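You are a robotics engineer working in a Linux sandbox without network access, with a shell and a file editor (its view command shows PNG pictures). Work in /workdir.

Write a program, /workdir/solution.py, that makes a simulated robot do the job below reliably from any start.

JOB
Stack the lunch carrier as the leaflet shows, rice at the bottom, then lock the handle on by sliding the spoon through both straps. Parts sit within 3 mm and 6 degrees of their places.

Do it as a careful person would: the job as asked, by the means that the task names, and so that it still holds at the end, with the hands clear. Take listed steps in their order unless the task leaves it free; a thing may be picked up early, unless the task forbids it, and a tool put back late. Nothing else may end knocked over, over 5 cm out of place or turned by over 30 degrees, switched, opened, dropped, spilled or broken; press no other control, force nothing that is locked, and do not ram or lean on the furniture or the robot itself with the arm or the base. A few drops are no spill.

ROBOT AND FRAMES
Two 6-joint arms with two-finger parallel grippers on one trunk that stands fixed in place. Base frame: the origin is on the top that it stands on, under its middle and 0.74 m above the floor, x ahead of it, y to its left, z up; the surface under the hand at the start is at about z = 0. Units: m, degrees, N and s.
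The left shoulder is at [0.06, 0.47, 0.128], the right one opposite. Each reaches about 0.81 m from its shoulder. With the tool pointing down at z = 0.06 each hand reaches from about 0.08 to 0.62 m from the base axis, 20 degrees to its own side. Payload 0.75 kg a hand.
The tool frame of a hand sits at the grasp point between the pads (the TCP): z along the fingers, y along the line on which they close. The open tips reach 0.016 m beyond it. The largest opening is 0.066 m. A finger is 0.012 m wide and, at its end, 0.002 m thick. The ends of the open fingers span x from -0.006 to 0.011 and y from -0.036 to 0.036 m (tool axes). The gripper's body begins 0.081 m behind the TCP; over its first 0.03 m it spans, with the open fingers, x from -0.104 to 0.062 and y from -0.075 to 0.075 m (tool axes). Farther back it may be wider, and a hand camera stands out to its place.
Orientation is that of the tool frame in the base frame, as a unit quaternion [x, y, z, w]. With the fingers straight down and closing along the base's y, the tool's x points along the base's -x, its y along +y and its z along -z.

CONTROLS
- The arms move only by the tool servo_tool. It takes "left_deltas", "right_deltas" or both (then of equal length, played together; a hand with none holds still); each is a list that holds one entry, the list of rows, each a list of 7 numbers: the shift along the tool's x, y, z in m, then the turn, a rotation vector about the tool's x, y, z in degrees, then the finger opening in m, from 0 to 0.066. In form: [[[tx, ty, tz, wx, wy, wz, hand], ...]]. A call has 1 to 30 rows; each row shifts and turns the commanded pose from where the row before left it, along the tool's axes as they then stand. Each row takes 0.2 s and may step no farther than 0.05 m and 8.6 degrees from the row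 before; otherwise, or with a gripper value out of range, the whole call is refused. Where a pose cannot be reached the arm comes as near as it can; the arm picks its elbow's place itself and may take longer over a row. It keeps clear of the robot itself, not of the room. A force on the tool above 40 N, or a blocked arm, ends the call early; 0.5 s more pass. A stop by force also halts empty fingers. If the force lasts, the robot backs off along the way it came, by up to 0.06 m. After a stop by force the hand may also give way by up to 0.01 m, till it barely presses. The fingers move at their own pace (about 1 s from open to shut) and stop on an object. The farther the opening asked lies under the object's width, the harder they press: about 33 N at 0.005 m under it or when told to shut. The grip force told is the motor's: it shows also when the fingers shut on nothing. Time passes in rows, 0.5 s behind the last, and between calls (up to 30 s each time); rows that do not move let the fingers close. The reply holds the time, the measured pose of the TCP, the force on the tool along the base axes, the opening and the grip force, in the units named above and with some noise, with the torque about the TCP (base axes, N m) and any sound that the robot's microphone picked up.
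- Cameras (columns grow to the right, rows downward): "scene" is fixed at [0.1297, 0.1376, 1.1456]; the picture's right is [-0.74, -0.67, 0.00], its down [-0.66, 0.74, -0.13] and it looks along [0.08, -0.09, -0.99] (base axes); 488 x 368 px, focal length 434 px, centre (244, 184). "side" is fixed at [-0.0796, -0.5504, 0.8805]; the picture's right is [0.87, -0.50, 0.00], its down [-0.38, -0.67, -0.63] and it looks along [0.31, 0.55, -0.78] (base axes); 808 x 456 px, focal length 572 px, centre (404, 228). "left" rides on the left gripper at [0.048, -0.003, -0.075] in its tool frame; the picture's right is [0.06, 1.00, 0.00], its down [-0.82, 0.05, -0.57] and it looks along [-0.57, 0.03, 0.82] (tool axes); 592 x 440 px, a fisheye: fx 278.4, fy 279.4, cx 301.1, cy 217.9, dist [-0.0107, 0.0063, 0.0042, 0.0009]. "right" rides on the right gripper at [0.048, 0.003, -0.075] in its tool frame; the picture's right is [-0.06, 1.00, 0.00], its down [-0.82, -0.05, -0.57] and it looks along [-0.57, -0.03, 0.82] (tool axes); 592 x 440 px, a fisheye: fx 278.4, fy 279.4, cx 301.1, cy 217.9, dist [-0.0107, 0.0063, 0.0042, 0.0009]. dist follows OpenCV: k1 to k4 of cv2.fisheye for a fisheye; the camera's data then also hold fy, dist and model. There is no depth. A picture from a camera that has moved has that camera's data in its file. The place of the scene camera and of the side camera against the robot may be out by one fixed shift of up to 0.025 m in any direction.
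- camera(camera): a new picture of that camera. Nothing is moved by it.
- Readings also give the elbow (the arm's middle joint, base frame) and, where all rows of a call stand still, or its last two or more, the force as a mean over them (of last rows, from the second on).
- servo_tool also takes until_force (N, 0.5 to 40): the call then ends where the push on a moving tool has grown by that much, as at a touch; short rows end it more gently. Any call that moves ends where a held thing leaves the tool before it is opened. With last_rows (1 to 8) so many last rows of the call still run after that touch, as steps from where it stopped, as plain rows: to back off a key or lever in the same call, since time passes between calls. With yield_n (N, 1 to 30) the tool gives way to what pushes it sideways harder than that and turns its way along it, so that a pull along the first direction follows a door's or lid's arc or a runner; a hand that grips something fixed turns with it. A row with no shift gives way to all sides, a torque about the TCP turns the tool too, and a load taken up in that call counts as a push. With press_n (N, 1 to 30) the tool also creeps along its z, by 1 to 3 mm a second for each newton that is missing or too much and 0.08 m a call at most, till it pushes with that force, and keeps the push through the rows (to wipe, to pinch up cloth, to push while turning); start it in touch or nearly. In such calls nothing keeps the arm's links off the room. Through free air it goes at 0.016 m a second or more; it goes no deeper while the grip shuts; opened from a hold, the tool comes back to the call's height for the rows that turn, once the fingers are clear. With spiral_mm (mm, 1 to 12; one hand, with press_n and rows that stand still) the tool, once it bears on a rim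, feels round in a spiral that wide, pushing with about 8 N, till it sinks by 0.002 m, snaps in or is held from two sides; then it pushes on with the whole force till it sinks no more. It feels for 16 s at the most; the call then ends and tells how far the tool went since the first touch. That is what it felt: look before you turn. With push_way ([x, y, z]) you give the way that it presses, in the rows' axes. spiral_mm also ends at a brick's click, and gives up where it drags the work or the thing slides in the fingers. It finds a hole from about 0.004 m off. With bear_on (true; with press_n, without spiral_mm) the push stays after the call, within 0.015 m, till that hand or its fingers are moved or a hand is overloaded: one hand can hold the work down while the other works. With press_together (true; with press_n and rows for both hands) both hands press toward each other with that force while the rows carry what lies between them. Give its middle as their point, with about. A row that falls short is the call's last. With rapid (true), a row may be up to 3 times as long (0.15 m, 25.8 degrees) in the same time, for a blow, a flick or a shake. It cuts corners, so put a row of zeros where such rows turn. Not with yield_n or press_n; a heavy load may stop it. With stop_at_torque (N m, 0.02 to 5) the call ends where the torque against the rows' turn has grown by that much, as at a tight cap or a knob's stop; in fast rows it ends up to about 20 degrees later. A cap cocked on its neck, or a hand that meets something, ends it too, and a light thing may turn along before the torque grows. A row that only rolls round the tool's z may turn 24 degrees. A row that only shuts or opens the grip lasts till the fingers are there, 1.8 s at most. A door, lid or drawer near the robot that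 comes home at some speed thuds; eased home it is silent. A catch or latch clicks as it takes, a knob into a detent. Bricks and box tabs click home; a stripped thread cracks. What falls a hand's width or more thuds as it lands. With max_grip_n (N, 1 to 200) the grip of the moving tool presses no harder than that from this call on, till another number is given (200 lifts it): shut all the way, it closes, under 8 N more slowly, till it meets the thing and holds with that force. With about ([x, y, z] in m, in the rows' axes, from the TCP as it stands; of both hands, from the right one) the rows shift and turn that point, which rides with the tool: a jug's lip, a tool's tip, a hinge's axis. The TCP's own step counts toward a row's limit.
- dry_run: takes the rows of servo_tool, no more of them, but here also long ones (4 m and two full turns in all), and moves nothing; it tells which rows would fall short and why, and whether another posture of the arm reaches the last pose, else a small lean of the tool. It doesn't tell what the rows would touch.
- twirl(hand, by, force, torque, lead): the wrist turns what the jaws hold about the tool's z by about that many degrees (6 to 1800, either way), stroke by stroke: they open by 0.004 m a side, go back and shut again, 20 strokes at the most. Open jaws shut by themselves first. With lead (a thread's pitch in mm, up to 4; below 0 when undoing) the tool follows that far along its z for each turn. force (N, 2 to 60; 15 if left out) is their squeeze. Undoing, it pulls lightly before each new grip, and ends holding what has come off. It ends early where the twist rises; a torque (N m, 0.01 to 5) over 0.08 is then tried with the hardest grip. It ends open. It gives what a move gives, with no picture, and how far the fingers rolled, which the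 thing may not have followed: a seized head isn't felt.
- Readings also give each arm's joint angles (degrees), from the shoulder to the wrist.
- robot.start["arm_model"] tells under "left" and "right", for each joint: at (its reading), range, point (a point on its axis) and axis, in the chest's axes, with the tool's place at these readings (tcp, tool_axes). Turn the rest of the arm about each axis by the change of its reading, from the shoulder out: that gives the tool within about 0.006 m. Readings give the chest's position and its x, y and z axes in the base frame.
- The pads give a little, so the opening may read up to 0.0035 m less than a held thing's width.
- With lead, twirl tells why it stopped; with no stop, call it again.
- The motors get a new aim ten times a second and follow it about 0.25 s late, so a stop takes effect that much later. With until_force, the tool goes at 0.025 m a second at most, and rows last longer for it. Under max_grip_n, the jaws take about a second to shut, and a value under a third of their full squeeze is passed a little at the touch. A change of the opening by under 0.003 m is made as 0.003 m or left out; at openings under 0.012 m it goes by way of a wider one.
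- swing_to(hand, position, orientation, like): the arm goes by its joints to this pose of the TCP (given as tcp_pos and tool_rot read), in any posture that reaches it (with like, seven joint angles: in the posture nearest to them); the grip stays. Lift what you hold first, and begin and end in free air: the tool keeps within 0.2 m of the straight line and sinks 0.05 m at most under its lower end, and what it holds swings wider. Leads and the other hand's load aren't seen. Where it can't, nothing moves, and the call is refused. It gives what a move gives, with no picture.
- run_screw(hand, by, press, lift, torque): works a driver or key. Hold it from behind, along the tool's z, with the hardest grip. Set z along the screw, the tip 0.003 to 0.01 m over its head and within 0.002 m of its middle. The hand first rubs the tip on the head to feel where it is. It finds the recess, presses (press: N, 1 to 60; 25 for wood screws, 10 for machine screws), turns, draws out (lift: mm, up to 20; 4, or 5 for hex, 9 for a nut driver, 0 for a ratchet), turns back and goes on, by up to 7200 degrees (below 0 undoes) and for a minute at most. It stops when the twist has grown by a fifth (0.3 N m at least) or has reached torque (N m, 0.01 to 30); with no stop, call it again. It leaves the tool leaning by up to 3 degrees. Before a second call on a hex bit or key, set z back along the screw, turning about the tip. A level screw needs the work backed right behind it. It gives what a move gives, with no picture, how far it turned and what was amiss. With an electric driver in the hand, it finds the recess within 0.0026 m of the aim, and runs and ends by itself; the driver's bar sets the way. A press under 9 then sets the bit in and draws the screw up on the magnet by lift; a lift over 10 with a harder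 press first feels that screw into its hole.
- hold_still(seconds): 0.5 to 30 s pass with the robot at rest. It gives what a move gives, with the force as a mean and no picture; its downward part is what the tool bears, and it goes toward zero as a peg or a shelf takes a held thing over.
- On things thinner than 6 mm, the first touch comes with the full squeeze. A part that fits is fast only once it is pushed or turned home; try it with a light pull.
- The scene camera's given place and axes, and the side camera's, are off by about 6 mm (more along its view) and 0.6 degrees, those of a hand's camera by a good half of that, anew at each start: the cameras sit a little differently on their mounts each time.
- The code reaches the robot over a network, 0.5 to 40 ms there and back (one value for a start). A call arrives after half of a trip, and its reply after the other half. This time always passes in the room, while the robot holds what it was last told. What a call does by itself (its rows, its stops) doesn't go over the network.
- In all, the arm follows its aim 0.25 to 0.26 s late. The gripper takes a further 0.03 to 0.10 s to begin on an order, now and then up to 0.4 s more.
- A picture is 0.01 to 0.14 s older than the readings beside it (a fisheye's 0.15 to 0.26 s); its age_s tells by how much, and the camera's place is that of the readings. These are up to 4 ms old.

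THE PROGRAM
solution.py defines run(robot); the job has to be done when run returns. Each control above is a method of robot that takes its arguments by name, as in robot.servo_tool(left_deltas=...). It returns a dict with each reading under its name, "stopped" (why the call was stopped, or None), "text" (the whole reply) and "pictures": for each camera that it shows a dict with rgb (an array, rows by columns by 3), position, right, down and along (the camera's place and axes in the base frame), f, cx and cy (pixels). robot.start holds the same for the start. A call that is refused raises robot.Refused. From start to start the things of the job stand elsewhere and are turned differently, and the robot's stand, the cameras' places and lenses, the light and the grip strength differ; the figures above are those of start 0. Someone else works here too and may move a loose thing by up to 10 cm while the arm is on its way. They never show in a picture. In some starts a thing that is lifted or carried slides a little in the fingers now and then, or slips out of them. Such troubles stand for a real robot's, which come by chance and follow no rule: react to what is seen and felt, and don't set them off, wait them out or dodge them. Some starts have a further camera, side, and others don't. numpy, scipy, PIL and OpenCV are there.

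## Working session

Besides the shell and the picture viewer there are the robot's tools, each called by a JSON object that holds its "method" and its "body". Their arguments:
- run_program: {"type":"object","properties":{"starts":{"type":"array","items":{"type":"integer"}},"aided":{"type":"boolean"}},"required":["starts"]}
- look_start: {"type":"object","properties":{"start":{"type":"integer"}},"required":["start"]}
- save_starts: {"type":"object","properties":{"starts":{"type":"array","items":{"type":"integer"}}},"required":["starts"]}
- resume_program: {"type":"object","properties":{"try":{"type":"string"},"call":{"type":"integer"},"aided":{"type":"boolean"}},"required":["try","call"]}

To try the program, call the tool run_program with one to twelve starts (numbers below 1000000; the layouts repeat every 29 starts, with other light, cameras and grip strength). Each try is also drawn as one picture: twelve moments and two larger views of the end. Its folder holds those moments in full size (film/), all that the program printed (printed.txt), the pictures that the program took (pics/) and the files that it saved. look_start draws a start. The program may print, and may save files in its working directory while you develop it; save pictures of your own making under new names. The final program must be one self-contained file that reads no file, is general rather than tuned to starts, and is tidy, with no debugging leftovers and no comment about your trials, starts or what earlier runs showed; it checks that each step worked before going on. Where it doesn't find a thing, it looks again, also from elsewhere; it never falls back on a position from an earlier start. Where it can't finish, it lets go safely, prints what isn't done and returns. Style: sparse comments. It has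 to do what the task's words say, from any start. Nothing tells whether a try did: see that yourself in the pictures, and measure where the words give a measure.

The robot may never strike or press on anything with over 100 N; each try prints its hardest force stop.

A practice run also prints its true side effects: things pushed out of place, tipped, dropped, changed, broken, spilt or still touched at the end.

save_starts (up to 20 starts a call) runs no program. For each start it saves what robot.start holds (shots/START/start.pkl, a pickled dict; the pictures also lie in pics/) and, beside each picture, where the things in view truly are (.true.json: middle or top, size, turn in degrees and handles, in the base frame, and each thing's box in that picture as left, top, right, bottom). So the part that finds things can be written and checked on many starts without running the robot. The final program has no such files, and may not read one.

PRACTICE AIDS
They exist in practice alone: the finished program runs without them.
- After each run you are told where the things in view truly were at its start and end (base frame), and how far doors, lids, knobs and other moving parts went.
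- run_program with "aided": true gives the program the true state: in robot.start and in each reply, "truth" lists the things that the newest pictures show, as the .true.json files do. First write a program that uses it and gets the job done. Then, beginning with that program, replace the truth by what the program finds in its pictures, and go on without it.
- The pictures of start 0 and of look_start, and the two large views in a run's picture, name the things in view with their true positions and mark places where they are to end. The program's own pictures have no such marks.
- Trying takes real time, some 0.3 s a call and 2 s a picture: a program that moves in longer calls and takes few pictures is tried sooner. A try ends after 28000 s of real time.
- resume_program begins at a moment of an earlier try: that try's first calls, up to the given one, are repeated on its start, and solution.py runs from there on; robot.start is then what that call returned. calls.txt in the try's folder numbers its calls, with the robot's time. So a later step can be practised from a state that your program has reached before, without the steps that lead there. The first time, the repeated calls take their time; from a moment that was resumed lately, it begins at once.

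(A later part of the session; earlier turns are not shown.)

```bash
cd /workdir && cat src/e_arm.py src/f_world.py
```

```text
class Trouble(Exception):
    pass


DOWN = pose(R=np.diag([-1.0, 1.0, -1.0]))
FLANGE = pose((0.1997, 0, 0)) @ turned(EY, -90) @ DOWN
UPPER_ARM, FOREARM = np.array([0.06, 0, 0.3]), 0.3
AXES = (2, 1, 1, 0, 1, 0)
LOWEST = np.array([-100, -44, 29, -100, 12, -166]) * DEG
HIGHEST = np.array([100, 66, 165, 100, 122, 166]) * DEG
WOBBLE = spread(0.8, 0.3)
OPEN = 0.066


def hinge(axis, angles):
    T = np.tile(np.eye(4), (*np.shape(angles), 1, 1))
    i, j = (axis + 1) % 3, (axis + 2) % 3
    T[..., i, i] = T[..., j, j] = np.cos(angles)
    T[..., j, i], T[..., i, j] = np.sin(angles), -np.sin(angles)
    return T


def links(shoulder, q):
    """The frames of the six joints and of the tool, for one posture or many."""
    before = (pose(shoulder), np.eye(4), pose(UPPER_ARM) @ turned(EY, -90), np.eye(4), pose(EX * FOREARM), np.eye(4))
    T, frames = np.eye(4), []
    for j, (axis, step) in enumerate(zip(AXES, before)):
        T = T @ step @ hinge(axis, q[..., j])
        frames.append(T)
    return frames + [T @ FLANGE]


def posture(shoulder, T):
    """The joint angles for one tool pose or many; out of reach the arm is taken as stretched."""
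    hand = T @ inv(FLANGE)
    x, y, z = np.moveaxis(hand[..., :3, 3] - shoulder, -1, 0)
    a, b, d = np.linalg.norm(UPPER_ARM), FOREARM, np.sqrt(x * x + y * y + z * z)
    bent = np.arctan2(UPPER_ARM[0], UPPER_ARM[2])
    waist = np.arctan2(y, x)
    upper = np.arctan2(np.hypot(x, y), z) - np.arccos(np.clip((a * a + d * d - b * b) / (2 * a * d), -1, 1)) - bent
    elbow = np.pi - np.arccos(np.clip((a * a + b * b - d * d) / (2 * a * b), -1, 1)) + bent
    M = hinge(1, np.pi / 2 - upper - elbow) @ hinge(2, -waist) @ hand
    return np.stack([waist, upper, elbow, np.arctan2(M[..., 1, 0], -M[..., 2, 0]), np.arccos(M[..., 0, 0].clip(-1, 1)),
                     np.arctan2(M[..., 0, 1], M[..., 0, 2])], -1)


def leeway(q):
    """Degrees that the nearest joint has left."""
    return np.minimum(q - LOWEST, HIGHEST - q).min(-1) / DEG


def eased(count):
    return (1 - np.cos(np.pi * np.arange(1, count + 1) / count)) / 2


def hand_balls(opening):
    """Balls (x, y, z, radius) round the gripper; the first four are its fingers' ends."""
    half = opening * 500
    finger = [(4, half + 1, 10, 6), (2, half + 5, -8, 12), (8, half + 12, -32, 15), (-10, half + 12, -38, 16),
              (10, half + 16, -60, 21), (-10, half + 16, -62, 20), (-3, 53, -96, 26), (-3, 20, -98, 29)]
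    body = [(48, 0, -82, 19), (-78, 0, -100, 30), (-45, 0, -122, 30), (0, 0, -135, 36), (0, 0, -170, 36)]
    return mm([(x, side * y, z, r) for x, y, z, r in finger for side in (-1, 1)] + body)


def moved(T, balls):
    centres = balls[:, :3] @ np.swapaxes(T[..., :3, :3], -1, -2) + T[..., None, :3, 3]
    return np.concatenate([centres, np.broadcast_to(balls[:, 3:], (*centres.shape[:-1], 1))], -1)


class Lag:
    """Learns how far each joint rests from its aim: an offset, sag under the hand and under a tier, friction, and a local rest."""

    def __init__(self):
        self.weights = DEG * np.array([[0, 0, 0, 0.1, 0, 0], [-0.8, 2.6, 0.3, 0, 1.6, 0], [0.5, -1.3, 1.1, 0.2, 0.6, 0],
                                       [0, -3, 6, 0.15, 0, 0], [0, 5, 6, 0.15, 0, 0], [0, 0, 0, 0.15, 0, 0]])
        self.local = 0.3 * DEG
        self.P = np.array([np.diag(DEG * np.array([0.3, 1.5, tier, 0.1, 0.4, 0.3])) ** 2 for tier in (0, 0.4, 0.6, 4, 4, 4)])

    @staticmethod
    def terms(q, way, load):
        frames = links(np.zeros(3), q)

        def levers(point):
            return np.array([T[:3, axis] @ np.cross(EZ, point - T[:3, 3]) for axis, T in zip(AXES, frames)])

        hand = levers((frames[4][:3, 3] + frames[6][:3, 3]) / 2)
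        tier = levers(carry(frames[6], load.local[:3, 3])) if load and load.shape is TIER else np.zeros(6)
        return np.stack([np.ones(6), hand, tier, -way, -way * np.abs(hand), np.ones(6)], 1) * np.abs(way)[:, None]

    def expect(self, terms):
        return (terms * self.weights).sum(1)

    def fade(self, travel):
        keep = np.exp(-travel / (25 * DEG))
        self.weights[:, -1] *= keep
        self.P[:, -1] *= keep
        self.P[:, :, -1] *= keep
        self.P[:, -1, -1] += self.local ** 2 * (1 - keep ** 2)

    def learn(self, terms, lag):
        linked = np.einsum('jab,jb->ja', self.P, terms)
        gain = linked / ((linked * terms).sum(1) + (0.18 * DEG) ** 2)[:, None]
        self.weights += gain * (lag - self.expect(terms)).clip(-DEG, DEG)[:, None]
        self.P -= gain[:, :, None] * linked[:, None]


class Arm:
    """One arm: its readings, its errors as the filter knows them, and its motions in true poses."""

    def __init__(self, world, side):
        self.world, self.side, self.belief = world, side, world.belief
        start = world.robot.start
        self.shoulder = np.add(start['chest position'], start['arm_model'][side]['point'][1])
        self.errors = np.zeros(9)
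        self.block = self.belief.join(self, np.r_[np.array([1.5, 0.7, 0.7, 3.5, 0.9, 2.0]) * DEG, 0.003, 0.003, 0.002])
        self.tool = Node(self.belief, self, np.eye(4), WOBBLE)
        self.q = None
        self.read(start)
        self.command, self.asked = self.reading, None
        self.lag = Lag()
        self.blank = View(start['pictures'][side])
        self.blank.clear[self.blank.silhouette(finger_shape(OPEN), self.reading, 10)] = 0
        self.mount = inv(self.reading) @ self.blank.T
        self.camera = Node(self.belief, self.tool, self.mount, np.r_[0.004, 0.003, 0.005, np.full(3, 0.4 * DEG)])
        self.fingers = Node(self.belief, self.tool, np.eye(4), np.zeros(6), name='fingers')
        self.held = None

    def read(self, reply):
        self.opening = reply[self.side + '_opening']
        self.stands_at(pose(reply[self.side + '_tcp_pos'], Rotation.from_quat(reply[self.side + '_tool_rot']).as_matrix()))

    def stands_at(self, reading):
        q = posture(self.shoulder, reading)
        if self.q is not None:
            keep = np.exp(-np.linalg.norm(q - self.q) / (50 * DEG))
            self.tool.local = nudged(np.eye(4), keep * gap(self.tool.local, np.eye(4)))
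            self.belief.fade(self.tool.block, keep)
            self.tool.loosen(WOBBLE * np.sqrt(1 - keep ** 2))
        self.reading, self.q = reading, q
        self.correct(0)

    def correct(self, step):
        self.errors = self.errors + step
        self.frames = self.true_links(self.q)

    def true_links(self, q):
        return links(self.shoulder + self.errors[6:], q + self.errors[:6])

    def pose(self):
        return self.frames[-1]

    def slopes(self, point):
        H = np.zeros((6, len(self.belief.P)))
        own = H[:, self.block]
        for j, (axis, T) in enumerate(zip(AXES, self.frames)):
            own[:, j] = np.r_[np.cross(T[:3, axis], point - T[:3, 3]), T[:3, axis]]
        own[:3, 6:] = np.eye(3)
        return H

    def joints(self, T):
        return posture(self.shoulder + self.errors[6:], T @ inv(self.tool.local)) - self.errors[:6]

    def balls(self, q, opening=None):
        frames = self.true_links(q)
        forearm = mm([(x, 0, 0, 36) for x in range(0, 301, 50)])
        upper = mm([(0, 0, z, 45) for z in (0, 80, 160, 240)])
        hand = hand_balls(self.opening if opening is None else opening)
        return np.concatenate([moved(frames[-1] @ self.tool.local, hand), moved(frames[2], forearm), moved(frames[1], upper)], -2)

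    def servo(self, rows):
        for i in range(0, len(rows), 30):
            try:
                reply = self.world.robot.servo_tool(**{self.side + '_deltas': [rows[i:i + 30]]})
            except self.world.robot.Refused as refusal:
                self.command = self.reading
                raise Trouble(f'the {self.side} arm refuses a move: {refusal}')
            for arm in self.world.arms:
                arm.read(reply)
            if reply['stopped']:
                self.command = self.reading
                raise Trouble(f'the {self.side} arm {reply["stopped"]}')

    def play(self, path, free=True):
        """Goes through postures, one a row, with each joint's aim led by as much as it trails."""
        resting = self.q - posture(self.shoulder, self.command)
        way, anchor, rows = np.zeros(6), self.q, []
        for q in path:
            goes = np.abs(q - anchor) > 0.05 * DEG
            self.lag.fade(np.linalg.norm(q - anchor) + 0.75 * DEG / len(path))
            way, anchor = np.where(goes, np.sign(q - anchor), way), np.where(goes, q, anchor)
            terms = self.lag.terms(anchor, way, self.held)
            aim = links(self.shoulder, anchor - np.where(way, self.lag.expect(terms), resting))[-1]
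            step = inv(self.command) @ aim
            turn = rotvec(step[:3, :3])
            count = int(max(np.linalg.norm(step[:3, 3]) / 0.048, np.linalg.norm(turn) / (8.3 * DEG))) + 1
            for k in range(count):
                shift = spin(-turn * k / count) @ step[:3, 3] / count
                rows.append([*map(float, shift), *map(float, turn / count / DEG), self.asked])
            self.command = aim
        before = self.q
        self.servo(rows + [[0.0] * 6 + [self.asked]])
        note('move', self, before, path, way, free)
        if free:
            self.lag.learn(terms, self.q - posture(self.shoulder, self.command))

    def line(self, start, goal, pace):
        d = gap(goal, start)
        count = int(1.6 * max(np.linalg.norm(d[:3]) / pace, np.linalg.norm(d[3:]) / (300 * pace * DEG))) + 2
        return self.joints(scatter(start, eased(count)[:, None] * d))

    def glide(self, goal, pace=0.012, free=True):
        """Takes the tool straight to a pose, by pace metres a row at most; free says that it touches nothing."""
        path = self.line(self.tool.pose(), goal, pace)
        if leeway(path[-1]) < min(-4, leeway(self.q)):
            raise Trouble(f'a pose is out of the {self.side} arm\'s reach')
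        self.play(path, free)

    def retreat(self, distance):
        self.play(self.line(self.tool.pose(), backed(self.tool.pose(), distance), 0.012), free=False)

    def miss(self, goal):
        """How far the load, or else the fingers' ends, are from where a pose would have them; height counts less."""
        points = carry(self.held.local, self.held.shape.balls[:, :3]) if self.held else hand_balls(self.opening)[:4, :3]
        return np.linalg.norm((carry(goal, points) - carry(self.tool.pose(), points)) * (1, 1, 0.6), axis=1).max()

    def settle(self, goal, within, tries):
        for _ in range(tries):
            if self.miss(goal) < within:
                return
            self.glide(goal, 0.005)

    def pause(self):
        self.servo([[0.0] * 6 + [self.asked]] * 2)

    def grip(self, opening):
        if opening != self.asked:
            self.asked = float(opening)
            self.pause()

    def holding(self, T):
        """The tool pose that puts the held thing at T."""
        return T @ inv(self.held.local)


POLE = mm([(0, 0, 25, 58)] + [(-0.45 * z, 0, z, 36) for z in range(70, 500, 45)])
BASES = mm([(60, y, z, r) for y in (-470, 470) for z, r in ((25, 88), (115, 60))])
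LEAFLET_SIDE = Shape([Piece(mm(np.vstack([block((500, 800), (-210, 370), [0]), block((630, 800), (-210, 370), [270])])))])
FIT_ERROR = np.diag(spread(0.35, 0.25) ** 2)


class World:
    """The arms and the things, with the means to look at them and to move among them."""

    def __init__(self, robot):
        self.robot, self.belief, self.rng = robot, Belief(), np.random.default_rng(0)
        self.things, self.floor = [], 0.0
        self.arms = self.left, self.right = Arm(self, 'left'), Arm(self, 'right')

    def other(self, arm):
        return self.right if arm is self.left else self.left

    def add(self, name, shape, T, sigma):
        self.things.append(Node(self.belief, None, T, sigma, shape, name))
        return self.things[-1]

    def named(self, name):
        return next((t for t in self.things if t.name == name), None)

    @contextmanager
    def above(self, floor):
        """Keeps the arms above a height while it is not known what stands on the table."""
        before, self.floor = self.floor, floor
        try:
            yield
        finally:
            self.floor = before

    def picture(self, arm):
        view = View(self.robot.camera(camera=arm.side)['pictures'][arm.side])
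        arm.stands_at(view.T @ inv(arm.mount))
        view.arm, view.reading = arm, arm.reading
        view.balls = self.other(arm).balls(self.other(arm).q)[2:]
        arm.fingers.shape = finger_shape(arm.opening)
        if arm.asked == OPEN:
            self.see(view, arm.fingers)
        view.T = arm.camera.pose()
        view.clear[view.silhouette(arm.fingers.shape, arm.tool.pose(), 4)] = 0
        view.maps = {}
        return view

    def screen(self, view, thing):
        view.screens = [(t.shape, t.pose()) for t in self.things if t is not thing and t.shape is not BOARD]

    def compare(self, view, thing):
        """A thing's best fit in a picture, with the slopes and the covariance of its pose against the camera."""
        T, camera = thing.pose(), view.arm.camera
        view.T = camera.pose()
        self.screen(view, thing)
        H = thing.slopes(T[:3, 3]) - camera.slopes(T[:3, 3])
        about = lever(-T[:3, :3] @ thing.shape.middle)
        covariance = H @ self.belief.P @ H.T + about @ FIT_ERROR @ about.T
        return locate(view, thing.shape, T, covariance), H, covariance

    def see(self, view, thing, need=0.3, slack=None, about=None):
        """Fits a thing in a picture and tells the filter; with slack the thing may have moved."""
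        fit, H, covariance = self.compare(view, thing)
        fit.jumped = False
        if slack is not None and fit.extent >= 25:
            steady = self.belief.P.copy()
            thing.loosen(slack, about)
            loose = self.compare(view, thing)
            if loose[0].extent >= 25 and loose[0].share > max(need, 1.12 * fit.share + 0.02):
                fit, H, covariance = loose
                fit.jumped = True
            else:
                self.belief.P = steady
        note('see', view, thing, fit)
        fit.good = fit.extent >= 25 and fit.share >= need
        if fit.good:
            about = lever(thing.pose()[:3, 3] - fit.centre)
            damp = np.linalg.inv(np.eye(6) + fit.information @ about @ FIT_ERROR @ about.T)
            pull = (fit.information + np.linalg.inv(covariance)) @ fit.shift
            self.belief.update(H, damp @ fit.information, damp @ pull)
        return fit

    def room(self, arm, q, ignore=None, opening=None, keep_off=()):
        """How near the arm and its load come to anything, for many postures."""
        balls = arm.balls(q, opening)[:, :-4]
        if arm.held:
            load = moved(arm.true_links(q)[-1] @ arm.tool.local @ arm.held.local, arm.held.shape.balls)
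            balls = np.concatenate([balls, load], 1)
        points, radii = balls[..., :3], balls[..., 3]
        nearest = points[..., 2] - self.floor
        others = np.vstack([POLE, BASES, self.other(arm).balls(self.other(arm).q), *keep_off])
        nearest = np.minimum(nearest, (np.linalg.norm(points[..., None, :] - others[:, :3], axis=-1) - others[:, 3]).min(-1) - 0.015)
        nearest = np.minimum(nearest, LEAFLET_SIDE.distance(points) + 0.02)
        for thing in self.things:
            if thing is not arm.held and thing is not ignore:
                local = carry(inv(thing.pose()), points)
                near = np.linalg.norm(local - thing.shape.middle, axis=-1) < thing.shape.radius + 0.08
                if near.any():
                    nearest[near] = np.minimum(nearest[near], thing.shape.distance(local[near]))
        return (nearest - radii).min(1)

    def travel(self, arm, goal):
        path = Route(self, arm, goal).postures(0.025 if arm.held else 0.04)
        if path is None:
            raise Trouble(f'the {arm.side} arm has no free way')
        arm.play(path)


class Route:
    """A free way to a pose, in arcs about the shoulder that keep a load level."""

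    def __init__(self, world, arm, goal):
        self.world, self.arm = world, arm
        self.upright = pose(R=(arm.held.local if arm.held else inv(DOWN))[:3, :3])
        self.ends = a, b = np.array([self.coordinates(arm.tool.pose()), self.coordinates(goal)])
        q = np.array([arm.q, arm.joints(goal)])
        roll = q[1, 5] - q[0, 5]
        b[6] = a[6] - roll + wrap(b[6] - a[6] + roll, 2 * np.pi)
        self.rooms, self.spare = world.room(arm, q) - 0.002, min(0, leeway(q).min() - 1)

    def coordinates(self, T):
        """Bearing, radius and height, then lean and twist."""
        d, level = T[:3, 3] - self.arm.shoulder * (1, 1, 0), T @ self.upright
        waist, yaw = np.arctan2(d[1], d[0]), yaw_of(level) * DEG
        lean = rotvec((hinge(2, -waist) @ level @ hinge(2, waist - yaw))[:3, :3])
        return np.r_[waist, np.hypot(d[0], d[1]), d[2], lean, yaw - waist]

    def joints(self, c):
        T = np.tile(np.eye(4), (len(c), 1, 1))
        T[:, :3, :3], T[:, 0, 3], T[:, 2, 3] = spin(c[:, 3:6]), c[:, 1], c[:, 2]
        return self.arm.joints(pose(self.arm.shoulder * (1, 1, 0)) @ hinge(2, c[:, 0]) @ T @ hinge(2, c[:, 6]) @ inv(self.upright))

    @staticmethod
    def length(c, d):
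        return np.linalg.norm((c - d) * (0.4, 1, 1, 0.12, 0.12, 0.12, 0.06), axis=-1)

    def tolls(self, c):
        """What a metre costs at each place: more near things, and without limit where the arm cannot be."""
        q = self.joints(c)
        room = self.world.room(self.arm, q)
        least = np.minimum(0.012, (self.rooms + 0.02 * self.length(c[:, None], self.ends)).min(1))
        return np.where((leeway(q) >= self.spare) & (room >= least), 1 + (np.maximum(0, 0.03 - room) / 0.008) ** 2, np.inf)

    def cost(self, c, d):
        places = np.linspace(c, d, int(self.length(c, d) / 0.008) + 3)
        smooth = np.abs(np.diff(self.joints(places), axis=0)).max() < 25 * DEG
        return (self.length(c, d) + 0.02) * self.tolls(places).mean() if smooth else np.inf

    def search(self, count):
        rng, (a, b) = self.world.rng, self.ends
        places = between(a, b, rng.uniform(-0.6, 1.6, count).clip(0, 1))
        places[:, 3:6] *= rng.uniform(0, 3, (count, 1)).clip(0, 1)
        places[:, :3] += rng.normal(0, (0.15, 0.04, 0.05), (count, 3)) * (rng.random((count, 3)) < 0.5)
        places[:, 1:3] = np.where(rng.random((count, 2)) < 0.5, places[:, 1:3], rng.uniform((0.22, 0.09), (0.46, 0.36), (count, 2)))
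        places = np.vstack([a, b, places[self.tolls(places) < 2.5]])
        lengths = self.length(places[:, None], places) + 0.02
        costs, known, doubt = lengths.copy(), np.eye(len(places), dtype=bool), np.zeros(len(places))
        for _ in range(2 * count):
            way = shortest(costs * (1 + lengths / 0.1) + ~known * (doubt + doubt[:, None]))
            legs = [(i, j) for i, j in zip(way, way[1:]) if not known[i, j]]
            for i, j in legs or combinations(way, 2):
                costs[i, j] = costs[j, i] = self.cost(places[i], places[j])
                known[i, j] = known[j, i] = True
                doubt[[i, j]] += 0.05 * np.isinf(costs[i, j])
            if not legs:
                return places[shortest(np.where(known, costs, np.inf))]
        return []

    def postures(self, pace):
        """One posture a row, coming to rest at each corner; None where no way is found."""
        way = self.ends if self.cost(*self.ends) < 1.3 * self.length(*self.ends) + 0.05 else []
        for count in (200, 600):
            way = way if len(way) else self.search(count)
        legs = [between(c, d, eased(int(1.57 * max(self.length(c, d), 0.2 * np.abs(c - d)[3:].max()) / pace) + 2)) for c, d in zip(way, way[1:])]
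        return self.joints(np.vstack(legs)) if legs else None


def between(a, b, t):
    return a + t[:, None] * (b - a)


def shortest(costs):
    """The nodes on the cheapest way from node 0 to node 1."""
    total, before = dijkstra(costs, indices=1, return_predecessors=True)
    way = [0] if np.isfinite(total[0]) else []
    while way and way[-1] != 1:
        way.append(before[way[-1]])
    return way
```

```bash
cd /workdir && cat src/g_finder.py src/h_scout.py; cat exp/log.py exp/rec.py build.py ed.py lg.sh hl.sh
```

```text
LYING = np.r_[0.003, 0.003, 0.004, 3 * DEG, 3 * DEG, 2 * DEG]
NEW = np.r_[0.03, 0.03, 0.004, 3 * DEG, 3 * DEG, 10 * DEG]
STANDING = np.r_[0.03, 0.03, 0.0003, 0.1 * DEG, 0.1 * DEG, 10 * DEG]
UPRIGHT = np.minimum(STANDING, 2 * LYING)
RESTS = {POT: (0.008,), TIER: (0.008, 0), FRAME: (0,), BOARD: (0,), LID: (0.008, 0), HANDLE: (0.008, 0), SPOON: (0.019, 0.009, 0.001)}
HUES = {'sambar': 17, 'kootu': 49, 'beans': 103, 'beetroot': 332}
FOODS = ('rice', *HUES)
SHAPES = {**dict.fromkeys(FOODS, TIER), 'frame': FRAME, 'handle': HANDLE, 'lid': LID, 'spoon': SPOON, 'board': BOARD, 'other board': BOARD}


class Finder:
    """Finds things in a set of pictures."""

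    def __init__(self, world, views):
        self.world, self.views = world, views

    def recall(self):
        """Each view in turn, with its arm as it stood then."""
        readings = [arm.reading for arm in self.world.arms]
        for view in self.views:
            view.arm.stands_at(view.reading)
            view.T = view.arm.camera.pose()
            yield view
        for arm, reading in zip(self.world.arms, readings):
            arm.stands_at(reading)

    def prepare(self, view, thing):
        self.world.screen(view, thing)
        view.open = view.clear > 0
        for shape, T in view.screens:
            view.open &= ~view.silhouette(shape, T, 2)

    def judge(self, views, shape, T):
        """How well the worst part of a shape shows near a pose, and the pose as the best view has it."""
        sigma = np.minimum(LYING, STANDING * 3) if shape in (FRAME, BOARD) else LYING
        views = sorted(views, key=lambda view: -view.outline(shape, T, 12.0)[:, 6].sum())[:4]
        fits = [locate(view, shape, T, np.diag(sigma ** 2)) for view in views]
        found, shown = np.sum([(fit.found, fit.shown) for fit in fits], 0)
        shares = found / (shown + 6)
        return (shares.min() + shares.mean()) / 2, max(fits, key=lambda fit: fit.found.sum()).T

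    def candidates(self, views, shape, name):
        known = [t for t in self.world.things if t.name != name and (t.shape is BOARD) == (shape is BOARD)]
        for rest in RESTS[shape]:
            for T in sweep(views, shape, rest, 6):
                if all(np.hypot(*gap(t.pose(), T)[:2]) > (0.2 if shape is BOARD else 0.03) for t in known):
                    yield T

    def search(self, name):
        """Looks for a thing all over the table and, if it is there, tells the filter."""
        shape, thing = SHAPES[name], self.world.named(name)
        for view in self.recall():
            self.prepare(view, thing)
        poses = [T for T in self.candidates(self.views, shape, name) if shape is not TIER or food_in(self.views, T) == name]
        judged = [self.judge(self.views, shape, T) for T in poses]
        proof, T = max(judged, key=lambda pair: pair[0], default=(0, None))
        note('search', name, sorted(round(float(j[0]), 2) for j in judged)[::-1][:3])
        if proof < 0.3:
            return None
        T, sigma = (levelled(T), STANDING) if shape in (FRAME, BOARD) else (levelled(T, T[2, 3]) if shape is SPOON else T, NEW)
        thing = thing or self.world.add(name, shape, T, sigma)
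        thing.put(None, T, np.minimum(sigma, 1.5 * LYING))
        for view in self.recall():
            self.world.see(view, thing)
        return thing

    def find_pots(self):
        """Finds the pots with coloured food, which set the arms right, and then their lugs."""
        world = self.world
        for view in self.recall():
            for pot in sorted(world.things, key=lambda pot: -len(view.outline(POT, pot.pose(), 12.0))):
                world.see(view, pot, 0.4)
            self.prepare(view, None)
            fits = [locate(view, POT, T, np.diag(LYING ** 2)) for T in self.candidates([view], POT, None)]
            for fit in sorted(fits, key=lambda fit: -fit.value):
                food = food_in([view], fit.T)
                if fit.value > 0.5 and fit.extent > 90 and food not in (None, 'rice') and not world.named(food):
                    world.see(view, world.add(food, POT, flat(*fit.T[:2, 3], 0.008), NEW))
                    view.T = view.arm.camera.pose()
        for tier in world.things:
            for view in self.recall():
                world.screen(view, tier)
            tier.shape, tier.local = TIER, best_turn(self.views, TIER, tier.pose())
            for view in self.recall():
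                world.see(view, tier)


def food_in(views, T):
    """The name of the food in a tier at this pose, or None."""
    points = carry(T, mm(lathe((8, 30), (16, 30), (24, 30), (30, 30), n=16)))
    samples = np.vstack([view.sample(view.pixels(points)[None])[0][view.shows(points) & (unit(view.T[:3, 3] - points)[:, 2] > 0.62)]
                         for view in views])
    if len(samples) < 20:
        return None
    hue, saturation, _ = cv2.cvtColor(np.median(samples, 0)[None, None], cv2.COLOR_RGB2HSV)[0, 0]
    if saturation < 0.2:
        return 'rice'
    name = min(HUES, key=lambda name: abs(wrap(hue - HUES[name])))
    return name if abs(wrap(hue - HUES[name])) < 30 else None


TABLE = block(np.arange(0.12, 0.53, 0.025), np.arange(-0.42, 0.63, 0.025), [0.03])
OVER_FRAME, OVER_PARTS = 0.25, 0.06


def pointing(p, yaw, lean=0.0, toward=0.0):
    """A tool pose with the fingers down, tipped by lean degrees toward a bearing."""
    return pose(p) @ turned(heading(toward - 90), lean) @ turned(EZ, yaw) @ DOWN


class Scout(World):
    """Chooses where to look from, and finds what is missing."""

    def vantage(self, arm, points, worth, distances, leans, towards=(0, 360), upward=2, keep_off=()):
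        """Takes a hand to where its camera shows the most worth among points; returns how well each is shown."""
        rng, count, camera = self.rng, 3000, arm.blank
        toward, lean = rng.uniform(*towards, count) * DEG, rng.uniform(*leans, count) * DEG
        T = hinge(2, toward) @ hinge(1, -lean) @ hinge(2, rng.uniform(0, 2 * np.pi, count)) @ DOWN
        aim = points[rng.choice(len(points), count, p=worth / worth.sum())]
        T[:, :3, 3] = aim - T[:, :3, 2] * rng.uniform(*distances, (count, 1))
        q = arm.joints(T)
        fit = (leeway(q) > 4) & (T[:, 2, 3] > self.floor + 0.04)
        eyes, q, T = T[fit] @ arm.camera.local, q[fit], T[fit]
        rays = points - eyes[:, None, :3, 3]
        quality = np.minimum(1, (distances[0] + 0.08) / np.linalg.norm(rays, axis=-1)) * np.abs(unit(rays)[..., 2]) ** upward
        quality *= camera.clear[camera.index(camera.lens(rays @ eyes[:, :3, :3]))]
        ease = 1 - 0.04 * np.abs(q - arm.q).sum(1) - 0.5 * np.maximum(0, q[:, 1] - 20 * DEG)
        best = np.argsort(-(quality @ worth) * ease)[:900]
        best = best[self.room(arm, q[best], opening=OPEN, keep_off=keep_off) > 0.022][:30]
        camera.balls = np.vstack([self.other(arm).balls(self.other(arm).q), *keep_off])
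        camera.screens = [(t.shape, t.pose()) for t in self.things if t.shape is not BOARD]
        for i in best:
            camera.T = eyes[i]
            quality[i] *= camera.shows(points + 0.004 * unit(eyes[i, :3, 3] - points))
        for i in sorted(best, key=lambda i: -(quality[i] @ worth) * ease[i])[:6]:
            path = Route(self, arm, T[i]).postures(0.04)
            if path is not None:
                arm.play(path)
                arm.grip(OPEN)
                return quality[i]
        raise Trouble(f'the {arm.side} hand finds no place to look from')

    def scan(self, arm, worth, count):
        """Pictures of the table that between them cover what is worth seeing; worth is used up."""
        views = []
        for _ in range(count):
            worth *= 1 - 0.6 * self.vantage(arm, TABLE, worth, (max(0.16, self.floor + 0.02), 0.33), (0, 28))
            views.append(self.picture(arm))
        return views

    def survey(self):
        for arm in self.arms:
            T = arm.tool.pose()
            outward = bearing(T[:3, 3] - arm.shoulder)
            higher = (pointing((*T[:2, 3], 0.3), yaw_of(T @ DOWN), lean, outward) for lean in range(0, 45, 3))
            arm.grip(OPEN)
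            arm.glide(next((P for P in higher if leeway(arm.joints(P)) > 2), T), 0.02)
        worths = [np.where(side * TABLE[:, 1] > 0.06 * side - 0.1, 1.0, 0.02) for side in (1, -1)]
        finder = Finder(self, [])
        for count in (4, 2, 2, 2, 2):
            with self.above(OVER_PARTS if self.named('frame') else OVER_FRAME):
                for arm, worth in zip(self.arms, worths):
                    finder.views += self.scan(arm, worth, count)
            if not self.things:
                finder.find_pots()
            missing = [name for name in ('frame', *SHAPES) if not (self.named(name) or finder.search(name))]
            if not missing:
                return
        if any(SHAPES[name] is not BOARD for name in missing):
            raise Trouble('not found: ' + ', '.join(missing))

    def lookers(self, thing):
        """The empty hands, the nearer one first."""
        return sorted((arm for arm in self.arms if not arm.held), key=lambda arm: np.linalg.norm(thing.pose()[:3, 3] - arm.shoulder))

    def look_at(self, arm, thing):
        points = carry(thing.pose(), thing.shape.balls[:, :3])
        self.vantage(arm, points, np.ones(len(points)), (0.14, 0.3), (10, 60), upward=0)
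        return self.picture(arm)

    def find_again(self, thing):
        """Looks for a thing that has left its place, first near it, then all over the table."""
        away, hands = np.linalg.norm(TABLE[:, :2] - thing.pose()[:2, 3], axis=1), self.lookers(thing)
        for hand, reach in ((0, 0.09), (0, 0.14), (-1, 0.2), (0, 0.5), (-1, 0.5)):
            with self.above(OVER_FRAME if thing.shape is FRAME else OVER_PARTS):
                views = self.scan(hands[hand], np.exp(-0.5 * (away / reach) ** 2), 3)
            if Finder(self, views).search(thing.name):
                return
        raise Trouble(f'the {thing.name} is not found again')
import os, sys, traceback
LOG = open('log.txt', 'w'); REC = []; MOVES = []; HV = []; JOB = []
_init = Job.__init__
def init(s, r): _init(s, r); JOB.append(s)
Job.__init__ = init
def truth_of(name):
    c = [t for k, t in REC[0].truth.items() if name in k]
    return c[0] if len(c) == 1 else None
def note(*a):
    if not REC: return
    r = REC[0]; s = ' '.join(map(str, a)) if a[0] not in ('see', 'move') else ''
    if a[0] == 'move':
        arm, before, path, way, free = a[1:]
        MOVES.append(dict(n=r.n, side=arm.side, before=before, goal=path[-1], rows=len(path), way=way, free=free, q=arm.q, cmd=posture(arm.shoulder, arm.command), held=arm.held and arm.held.name, text=r.last['text'], force=r.last[arm.side + '_wrist_force']))
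        return
    if a[0] == 'see':
        v, t, f = a[1:]
        if t.name == 'fingers' and f.share > .45: return
        s = f"  {v.arm.side[0]}#{v.__dict__.setdefault('n', r.n)} {t.name} s{f.share:.2f} e{f.extent:.0f} u{f.surprise:.0f} d{np.linalg.norm(f.shift[:3])*1000:.1f}/{np.linalg.norm(f.shift[3:])/DEG:.1f}{' JUMP' if f.jumped else ''}"
        v.__dict__.setdefault('fits', []).append((t.shape, f.T, v.T, list(v.screens)))
        if v.n == r.n: draw(v)
        if t.name == 'handle' and v.n == r.n:
            HV.append(dict(n=r.n, side=v.arm.side, T=v.T, f=v.f, c=v.c, k=v.k, image=cv2.imencode('.png', v.image.round().clip(0, 255).astype(np.uint8))[1], clear=cv2.imencode('.png', v.clear)[1], balls=v.balls,
                           things={x.name: x.pose() for x in JOB[0].things}, fit=f.T, held=t.parent is JOB[0].right.tool, truth=truth_of('handle'), frame=truth_of('frame'), stacked=JOB[0].stacked))
    elif a[0] == 'rel':
        t, fr = a[1:]; u, w = truth_of(t.name), truth_of('frame'); E = inv(levelled(fr.pose())) @ t.pose()
        h = u['size'][2] / 2 - (0.0043 if t.shape is SPOON else 0) if u else 0
        s = f"REL {t.name} est {(carry(E, (0, 0, h)) * 1000).round(1).tolist()} y{wrap(yaw_of(E), 180):.1f} t{tilt_of(E):.1f}"
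        if u and w:
            F = flat(*w['centre'][:2], 0, yaw_of(fr.pose()) + wrap(w['yaw'] - yaw_of(fr.pose()), 180))
            s += f" true {(carry(inv(F), u['centre']) * 1000).round(1).tolist()} y{wrap(u['yaw'] - w['yaw'], 180):.0f} t{u['tilt']} frame t{w['tilt']} err{((fr.pose()[:2, 3] - w['centre'][:2]) * 1000).round().tolist()}"
    LOG.write((s if a[0] == 'see' else f'[{r.n} {r.last["time_s"] if r.__dict__.get("last") else 0:.0f}s] ' + s).replace(', ', ',') + '\n'); LOG.flush()
def draw(v):
    im = cv2.resize(np.ascontiguousarray(v.image[..., ::-1].clip(0, 255).astype(np.uint8)), None, fx=2, fy=2, interpolation=cv2.INTER_CUBIC); keep = v.T, v.screens
    for shape, T, v.T, v.screens in v.fits:
        for x, y in (v.pixels(carry(T, v.outline(shape, T, 4.0)[:, :3])) + .5) * 2 - .5:
            cv2.circle(im, (int(x * 16), int(y * 16)), 14, (0, 255, 255), -1, cv2.LINE_AA, 4)
    v.T, v.screens = keep; cv2.imwrite(f'fit_{v.n:03d}.jpg', im)
class Counter(Recorder):
    def __getattr__(s, name):
        def call(**kw):
            r = getattr(s.robot, name)(**kw); s.n += 1; s.note(r)
            if name != 'camera': s.last = r
            if r.get('stopped'): note('STOP', r['stopped'])
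            return r
        return call
_run = run
def run(robot):
    REC.append(Counter(robot)); t0 = time.time()
    try: _run(REC[0])
    except Exception: note(traceback.format_exc()); print(traceback.format_exc()[-600:])
    pickle.dump(HV, open('handle.pkl', 'wb')); pickle.dump(MOVES, open('moves.pkl', 'wb')); pickle.dump({k: v for k, v in robot.start.items() if k != 'pictures'}, open('start.pkl', 'wb'))
    note('end real', round(time.time() - t0), 'cpu', round(time.process_time()))
import pickle, time
np.set_printoptions(precision=4, suppress=True, linewidth=200)
class Recorder:
    def __init__(s, robot):
        s.robot = robot; s.start = robot.start; s.Refused = robot.Refused; s.calls = []; s.truth = {}; s.n = 0
        s.note(robot.start)
    def note(s, r):
        for t in r.get('truth', []): s.truth[t['name'] + ('' if 'board' not in t['name'] else ' L' if t['centre'][1] > 0 else ' R')] = t
    def __getattr__(s, name):
        def call(**kw):
            r = getattr(s.robot, name)(**kw); s.n += 1; s.note(r); s.last = r if name != 'camera' else s.__dict__.get('last')
            k = dict(r)
            if r.get('pictures'): k['pictures'] = {c: dict(p, rgb=cv2.imencode('.png', p['rgb'])[1]) for c, p in r['pictures'].items()}
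            s.calls.append((name, kw, k)); return r
        return call
    def save(s): pickle.dump({'start': s.start, 'calls': s.calls}, open('rec.pkl', 'wb'))
import glob, sys
src=''.join(open(f).read() for f in sorted(glob.glob('/workdir/src/*.py')))
for extra in sys.argv[1:]: src+='\n\n'+open(f'/workdir/exp/{extra}.py').read()
open('/workdir/solution.py','w').write(src)
compile(src,'solution.py','exec'); print(len(src.splitlines()),'lines')
def sub(p, *pairs):
    s=open(p).read()
    for a,b in pairs:
        assert s.count(a)==1,(p,a,s.count(a))
        s=s.replace(a,b)
    open(p,'w').write(s)
def cut(p,a,b,new):
    s=open(p).read(); i=s.index(a); j=s.index(b,i) if b else len(s); open(p,'w').write(s[:i]+new+s[j:])
#!/bin/bash
# short log: last REL of each run of RELs, no 'see' lines
for d in "$@"; do echo "== $d"; grep -v "^  [lr]#" runs/$d/log.txt | sed -n '/surveyed/,$p' | grep -v "gripped\|surveyed" | awk '/REL /{l=$0; next} {if(l)print l; l=""; print} END{if(l)print l}' | sed 's/ q \[.*//; s/ frame t0//; s/ err.*//' | cut -c1-170; done
#!/bin/bash
# log from the handle on
for d in "$@"; do echo "== $d"; grep -v "^  [lr]#" runs/$d/log.txt | sed -n '/take handle/,$p' | grep -v gripped | awk '/centred/{print l, $0; l=""; next} /REL /{l=$0; next} {if(l)print l; l=""; print} END{if(l)print l}' | sed 's/ q \[.*//; s/ frame t0//; s/ err[^ ]*//; s/ \[[0-9]* [0-9]*s\] centred/ C/; s/REL //; s/ 229\. *\]/]/' | cut -c1-140; done
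```

```bash
cd /workdir && cp -r src src_ctx6 && cat hv.py; echo ------; cat t36.py; echo -----; cat t35.py; echo ----; ./hl.sh 018_start26 | tail -60
```

```text
from dev import *
def hview(h):
    v=View.__new__(View); v.T,v.f,v.c,v.k,v.balls,v.maps=h['T'],h['f'],h['c'],h['k'],h['balls'],{}
    v.image=cv2.imdecode(h['image'],1).astype(np.float32); v.clear=cv2.imdecode(h['clear'],0)
    v.screens=[(SHAPES[n],T) for n,T in h['things'].items() if n!='handle' and SHAPES[n] is not BOARD]
    return v
def hload(d): return pickle.load(open(f'runs/{d}/handle.pkl','rb'))
def rod(a,b,r):
    a,b=np.array(a,float),np.array(b,float); ring=lathe((.6*r,-.8*r),(r,0),(.6*r,.8*r),(.01,r),(.01,-r),n=8)
    return np.vstack([a+ring,b+ring])
def hshape(R=7.0,L1=25.0,r2=5.0,L2=27.0,H=50.0,w=2.5,y0=15.0,y1=39.0,z1=28.0,y2=36.0,z2=47.0,y3=29.0,PX=72.0,PY=20.0,PZ=3.3,ww=0.7):
    plate = np.vstack([block((-PX, PX), (3-PY, PY-3), (PZ-.3, PZ)), block((3-PX, PX-3), (-PY, PY), (PZ-.3, PZ))])
    bar = lathe((r2, -L2),(R, -L1), (R, L1),(r2,L2), n=24)[:, [0, 2, 1]] + (0, 0, H)
    slots = [(mm(rectangle((x - 2.7, x + 2.7), (-11.7, 11.7), [PZ])), EZ, 1.5, 0) for x in (-59.4, 59.4)]
    k=[(0,y0,3),(0,y1,z1),(0,y2,z2),(0,y3,H)]
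    ps=[Piece(mm(bar), 1.0, 1)]+[Piece(mm(rod(a,b,w)*(1,s,1)),ww,1) for a,b in zip(k,k[1:]) for s in (-1,1)]
    for p in ps: p.sharp[:]=False
    return Shape([Piece(mm(plate))]+ps, slots, level=0.003)
------
from hv import *
def h2(z0=3.0,rho=3.5,L=28.0,PZ=3.3,R=7.2):
    plate = np.vstack([block((-72, 72), (-17, 17), (z0, PZ)), block((-69, 69), (-20, 20), (z0, PZ))])
    bar=lathe(*[(R-rho+rho*np.cos(a*DEG), s*(L-rho+rho*np.sin(a*DEG))) for a in (0,30,60,90) for s in (-1,1)],n=24)[:,[0,2,1]]+(0,0,50.2)
    slots = [(mm(rectangle((x - 2.7, x + 2.7), (-11.7, 11.7), [PZ])), EZ, 1.5, 0) for x in (-59.4, 59.4)]
    return Shape([Piece(mm(plate)), Piece(mm(bar), 1.0, 1)], slots, level=0.003)
MODELS={'old':HANDLE,'thin':h2(),'thick':h2(0),'thick.3':h2(.3),'rho2.5':h2(0,2.5),'rho4.5':h2(0,4.5)}
R={}
for d in sys.argv[1:]:
    for h in hload(d)[::2]:
        u,w=h['truth'],h['frame']
        if u['centre'][2]<.2: continue
        v=hview(h); F=levelled(h['things']['frame'],h['things']['frame'][2,3]); E=inv(F)@h['fit']; turn=180*round(yaw_of(E)/180)
        tp=carry(inv(flat(*w['centre'][:2],0,yaw_of(F))),u['centre'])
        if h['held'] and u['tilt']>0: continue
        tr={0:0,1:0,2:2,3:3,4:3.8}.get(u['tilt'],4)*np.sign(tp[1])
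        G=F@(levelled(E,E[2,3]) if h['held'] else flat(0,0,.229,turn))
        for name,S in MODELS.items():
            f=locate(v,S,G,np.diag(spread(1,3)**2)); T=inv(F)@f.T
            if f.extent>100: R.setdefault((h['side'],h['held'],name),[]).append((T[1,2]/DEG-tr,f.share,*((carry(T,(0,0,.029))-tp)*1000*np.sign(F[1,0])**np.array([1,1,0]))))
pickle.dump(R,open(f'/tmp/r{sys.argv[1][-2:]}.pkl','wb'))
-----
from hv import *
import re
P=dict(R=7.2,L1=24.6,r2=5.8,L2=28,H=50.2,w=2.2,y0=14,y1=38.2,z1=29,y2=38,z2=47)
MODELS={'old':HANDLE,'new':hshape(**P),'nowire':hshape(**P,ww=0)}
for d in sys.argv[1:]:
    L=open(f'runs/{d}/log.txt').read()
    ns={int(x) for m in re.finditer(r'\n\S[^\n]*\n  l#(\d+) handle[^\n]*\n  r#(\d+) handle[^\n]*\n\[\d+ \d+s\] REL handle',L) for x in m.groups()}
    for h in hload(d):
        if h['n'] not in ns: continue
        v=hview(h); F=levelled(h['things']['frame'],h['things']['frame'][2,3]); E=inv(F)@h['fit']; turn=180*round(yaw_of(E)/180)
        u,w=h['truth'],h['frame']; ty=carry(inv(flat(*w['centre'][:2],0,yaw_of(F))),u['centre'])[1]
        s=f"{d[-2:]} {h['side'][0]}{h['n']} true {u['tilt']*np.sign(ty):+.0f}"
        for name,S in MODELS.items():
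            G=F@flat(0,0,.229,turn); f=locate(v,S,G,np.diag(spread(1,3)**2)); r=(inv(F)@f.T)[1,2]/DEG
            fs=[locate(v,S,F@pose((0,.0007*k,.229-.0004*abs(k)))@turned(EX,-3.8*k)@turned(EZ,turn),np.diag(spread(.8,.5)**2)) for k in (-1,0,1)]
            s+=f" | {name} {r:+.1f} s{f.share:.2f} H "+' '.join(f'{100*g.value:.0f}' for g in fs)
        print(s,flush=True)
----
[426 771s] handle est [-0.9,4.3,257.0] y0.1 t6.1 true [-0.7,1.9,257.0] y0 t3
[428 781s] take handle right
[453 812s] handle est [-0.4,0.2,262.0] y0.0 t0.2 true [-0.9,-0.4,263.0] y0 t0 C 2 [  0.   0.] 0.21
[454 815s] TROUBLE the handle does not go home
[462 823s] handle est [-0.3,-1.0,259.1] y0.8 t3.0 true [0.0,0.0,258.0] y0 t0
[463 828s] take handle right
[485 853s] handle est [-0.3,0.9,261.1] y-0.1 t0.1 true [-0.4,0.9,261.0] y0 t0 C 0 [  0.    0.7] 1.01
[490 861s] handle est [-1.3,1.3,258.2] y-0.3 t0.5 true [-1.3,0.6,258.0] y0 t1
[491 864s] take spoon right
[522 910s] spoon est [-181.2,0.5,236.1] y0.0 t5.8 true [-179.4,0.9,233.0] y0 t5
[522 910s] TROUBLE the spoon is caught on its way in
[583 978s] spoon est [-19.4,-0.2,231.6] y-0.5 t0.9 true [-19.3,-0.3,230.0] y0 t3
[583 978s] TROUBLE the spoon does not sit in its place
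[591 988s] handle est [-1.1,2.1,257.6] y0.1 t2.8 true [-1.1,2.8,257.0] y0 t3
[592 992s] take handle right
[638 1052s] handle est [0.2,0.7,260.7] y0.1 t0.0 true [0.0,0.0,261.0] y0 t0 C 23 [  0.    0.5] 0.76
[643 1058s] handle est [-0.6,0.5,258.3] y-0.1 t0.7 true [-0.9,-0.4,258.0] y0 t0
[644 1062s] take spoon right
[655 1087s] TROUBLE the spoon is not seen in the fingers
[666 1102s] spoon est [-202.9,8.0,240.7] y3.8 t2.7 true [-247.4,9.0,161.0] y9 t61
[670 1106s] TROUBLE the spoon is not seen in the fingers
[676 1118s] STOP stopped in row 6 (right hand): the held thing left the tool; the commanded pose is now the measured one
[676 1118s] TROUBLE the right arm stopped in row 6 (right hand): the held thing left the tool; the commanded pose is now the measured one
[689 1140s] search spoon [0.57,0.57,0.54]
[691 1140s] handle est [-0.8,0.0,258.2] y0.2 t0.4 true [-0.9,-0.4,258.0] y0 t0
[694 1162s] TROUBLE the spoon is out of reach
[705 1181s] search spoon [0.57,0.57,0.55]
[707 1181s] handle est [-1.1,0.6,258.4] y1.3 t0.6 true [-0.9,-0.4,258.0] y0 t0
[711 1202s] TROUBLE the spoon is out of reach
[721 1218s] search spoon [0.56,0.56,0.55]
[723 1218s] handle est [0.5,0.2,258.0] y-0.9 t2.6 true [-0.9,-0.4,258.0] y0 t0
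[724 1229s] take handle right
[769 1287s] handle est [-0.3,0.6,259.2] y-0.0 t0.5 true [-0.4,0.9,259.0] y0 t1 C 24 [  0.   1.] 0.61
[774 1292s] handle est [0.5,2.0,257.2] y0.1 t2.7 true [0.2,2.2,257.0] y0 t3
[775 1296s] take handle right
[807 1335s] handle est [-0.1,0.3,262.8] y-0.0 t0.3 true [-0.4,0.9,263.0] y0 t0 C 9 [  0.    0.1] 0.51
[811 1344s] take spoon right
[822 1361s] TROUBLE the fingers have missed the spoon
[835 1384s] search spoon [0.59,0.57,0.57]
[839 1403s] TROUBLE the spoon is out of reach
[849 1420s] search spoon [0.56,0.56,0.56]
[852 1441s] TROUBLE the spoon is out of reach
[862 1460s] search spoon [0.55,0.54,0.54]
[866 1484s] TROUBLE the spoon is out of reach
[877 1506s] search spoon [0.58,0.57,0.56]
[880 1531s] TROUBLE the spoon is out of reach
[891 1550s] search spoon [0.56,0.56,0.55]
[892 1565s] take spoon right
[902 1581s] TROUBLE the fingers have missed the spoon
[915 1602s] search spoon [0.6,0.59,0.59]
[916 1613s] take spoon right
[924 1625s] TROUBLE the fingers have missed the spoon
[937 1647s] search spoon [0.55,0.53,0.53]
[941 1672s] TROUBLE the spoon is out of reach
[952 1691s] search spoon [0.63,0.61,0.58]
[953 1702s] take spoon right
[961 1714s] TROUBLE the fingers have missed the spoon
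[974 1736s] search spoon [0.61,0.58,0.58]
[978 1758s] TROUBLE the spoon is out of reach
[980 1762s] end real 2130 cpu 399
```

```bash
cd /workdir && cat kin.py; echo ----; cat mc.py; cat kall.sh; ls; ls runs | tail -30
```

```text
from dev import *
import dev, traceback
class Fake:
    Refused=RuntimeError
    def __init__(s,n):
        s.start=pickle.load(open(f'shots/{n}/start.pkl','rb')); s.r=dict(s.start); s.r['stopped']=None; s.rows=0; s.job=None; s.worst=1; s.truth={}
        for f in glob.glob(f'shots/{n}/pics/*.true.json'):
            j=json.load(open(f))
            for t in (j if isinstance(j,list) else j['things']): s.truth[t['name']+('' if 'board' not in t['name'] else ' L' if t['centre'][1]>0 else ' R')]=t
    def servo_tool(s,**kw):
        side='left' if 'left_deltas' in kw else 'right'; rows=kw[side+'_deltas'][0]
        T=pose(s.r[side+'_tcp_pos'],Rotation.from_quat(s.r[side+'_tool_rot']).as_matrix())
        for r in rows: T=T@pose(r[:3],spin(np.array(r[3:6])*DEG))
        s.rows+=len(rows)+2.5
        s.r[side+'_tcp_pos'],s.r[side+'_tool_rot']=T[:3,3],Rotation.from_matrix(T[:3,:3]).as_quat()
        o=rows[-1][6]; s.r[side+'_opening']=o if o>0 else np.mean(WIDTHS[s.job.handled.shape])
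        return s.r
Lag.expect=lambda s,t: np.zeros(6)
Lag.learn=lambda s,t,l: None
class OK: good=True; jumped=False; share=.6; extent=200; surprise=0; shift=np.zeros(6); found=np.ones(3)*50; shown=np.ones(3)*80
class KJob(Job):
    def picture(s,arm):
        s.pics+=1; v=arm.blank; v.arm=arm; v.T=arm.camera.pose(); return v
    def see(s,view,thing,*a,**k): return OK
    def find_again(s,thing): thing.put(None,s.was[thing.name],BUILT)
    def take(s,arm,thing,g): s.was={thing.name:thing.pose()}; return super().take(arm,thing,g)
    def survey(s):
        s.pics=0; s.robot.job=s
        for a in s.arms: a.grip(OPEN); a.glide(pointing((*a.tool.pose()[:2,3],.3),0,20,bearing(a.tool.pose()[:3,3]-a.shoulder)))
        for n in SHAPES:
            k={'board':'board L','other board':'board R'}.get(n,n); c=[t for m,t in s.robot.truth.items() if k in m]
            if not c: raise KeyError(n)
            T=true_pose(c[0])
            if n==s.robot.shove: T=pose(s.robot.by)@T
            s.add(n,SHAPES[n],T,BUILT)
NOWAY=[]
_p=Route.postures
def postures(s,pace):
    t=time.time(); p=_p(s,pace)
    if p is not None:
        r=s.world.room(s.arm,p)
        if r.min()<min(r[0],r[-1],.016)-.003: dev.note(f'tight{r.min()*1000:.0f}')
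    else: dev.note("noway"); NOWAY.append((s,s.arm.q.copy(),s.joints(s.ends)))
    if time.time()-t>4: dev.note(f'slow{time.time()-t:.0f}')
    return p
Route.postures=postures
def one(n,shove=None,by=None,verbose=False):
    log=[]
    def note(*a):
        if a[0]=='TROUBLE' and sum('TROUBLE' in l for l in log)>1: raise KeyError
        if a[0] in('rel','see','gripped','move'): return
        log.append(f'{a[1][:4]}:{a[2][0]}' if a[0]=='take' and not verbose else ' '.join(map(str,a)))
    dev.note=note; r=Fake(n); r.shove,r.by=shove,by; t=time.time(); j=KJob(r)
    try: j.do(); j.leave(); res='ok' if j.stacked==8 else 'FAIL'
    except Exception as e: res='FAIL '+repr(e)+' '+'>'.join(f.name for f in traceback.extract_tb(e.__traceback__)[2:])
    F=j.named('frame')
    print(n,res,f'{time.time()-t:.0f}s rows{r.rows*.2:.0f}s pics{j.pics}',F and F.pose()[:2,3].round(2),('\n' if verbose else ' ').join(log[1:]),flush=True); return j
if __name__=='__main__':
    for n in sys.argv[1:]: one(int(n))
----
from kin import *
import kin
class MJob(KJob):
    def survey(s):
        rng=s.robot.mc
        for a in s.arms: a.correct(rng.normal(0,1,9)*np.r_[np.array([1.5,.8,.8,3.5,.9,2])*DEG,.003,.003,.002])
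        super().survey()
        for t in s.things:
            if t.shape in (TIER,LID,HANDLE): t.local=nudged(t.local,np.r_[0,0,0,rng.normal(0,2*DEG,2),0])
        s.moved=''
        if rng.random()<.8:
            t=s.named(rng.choice([*ORDER,'frame']))
            for _ in range(300):
                a=rng.uniform(0,360); T=pose(heading(a)*rng.uniform(.04,.1))@t.local@turned(EZ,rng.normal(0,15)); P=carry(T,t.shape.balls[:,:3])
                ok=all(np.linalg.norm(P[:,None,:2]-carry(o.pose(),o.shape.balls[:,:3])[:,:2],axis=2).min()>.015 and np.hypot(*gap(o.pose(),T)[:2])>.06 for o in s.things if o is not t and o.shape is not BOARD)
                ok&=P[:,0].max()<.49 and min(np.linalg.norm(P[:,:2]-p,axis=1).min()-r for p,r in (((0,0),.07),((.06,.47),.11),((.06,-.47),.11)))>0
                if ok: t.local=T; s.moved=f'{t.name}@{T[:2,3].round(2)}y{yaw_of(T):.0f}'; break
        dev.note('x');dev.note(s.moved)
kin.KJob=MJob
_F=Fake.__init__
def go(seed):
    def init(s,n): _F(s,n); s.mc=np.random.default_rng(seed)
    Fake.__init__=init; print('seed',seed,end=' '); return one(seed%29)
if __name__=='__main__':
    for k in sys.argv[1:]: go(int(k))
#!/bin/bash
cd /workdir; export OMP_NUM_THREADS=1 OPENBLAS_NUM_THREADS=1
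python kin.py $(seq 0 2 28) > /tmp/k1.txt 2>&1 &  python kin.py $(seq 1 2 28) > /tmp/k2.txt 2>&1; wait
cat /tmp/k1.txt /tmp/k2.txt | grep "^[0-9]" | sort -n | sed 's/ pics[0-9]*//; s/ rows[0-9]*s//; s/fram:l rice:l//; s/lid:r hand:r spoo:r//; s/koot:l bean:l beet:l//; s/\[0\.\([0-9]*\) *\(-\?\)0\.\([0-9 ]*\)\]/\1,\2\3/' | cut -c1-170
bias.py
build.py
dev.py
ed.py
exp
hl.sh
hv.py
kall.sh
kin.py
lg.sh
mc.py
mont.py
pics
runs
shots
show.py
solution.py
src
src_ctx3
src_ctx4
src_ctx5
src_ctx6
start0
t1.py
t10.py
t11.py
t12.py
t13.py
t14.py
t15.py
t16.py
t17.py
t18.py
t19.py
t2.py
t20.py
t21.py
t22.py
t23.py
t24.py
t25.py
t26.py
t27.py
t28.py
t29.py
t3.py
t30.py
t31.py
t32.py
t33.py
t34.py
t35.py
t36.py
t4.py
t5.py
t6.py
t7.py
t8.py
t9.py
tab.py
v
010_start6
011_start0
012_start0
013_start16
013_start6
014_start1
014_start2
014_start3
014_start4
014_start5
014_start7
015_start10
015_start11
015_start12
015_start14
015_start8
015_start9
016_start9
017_start13
017_start15
017_start17
017_start18
017_start19
017_start20
018_start21
018_start22
018_start23
018_start24
018_start25
018_start26
```

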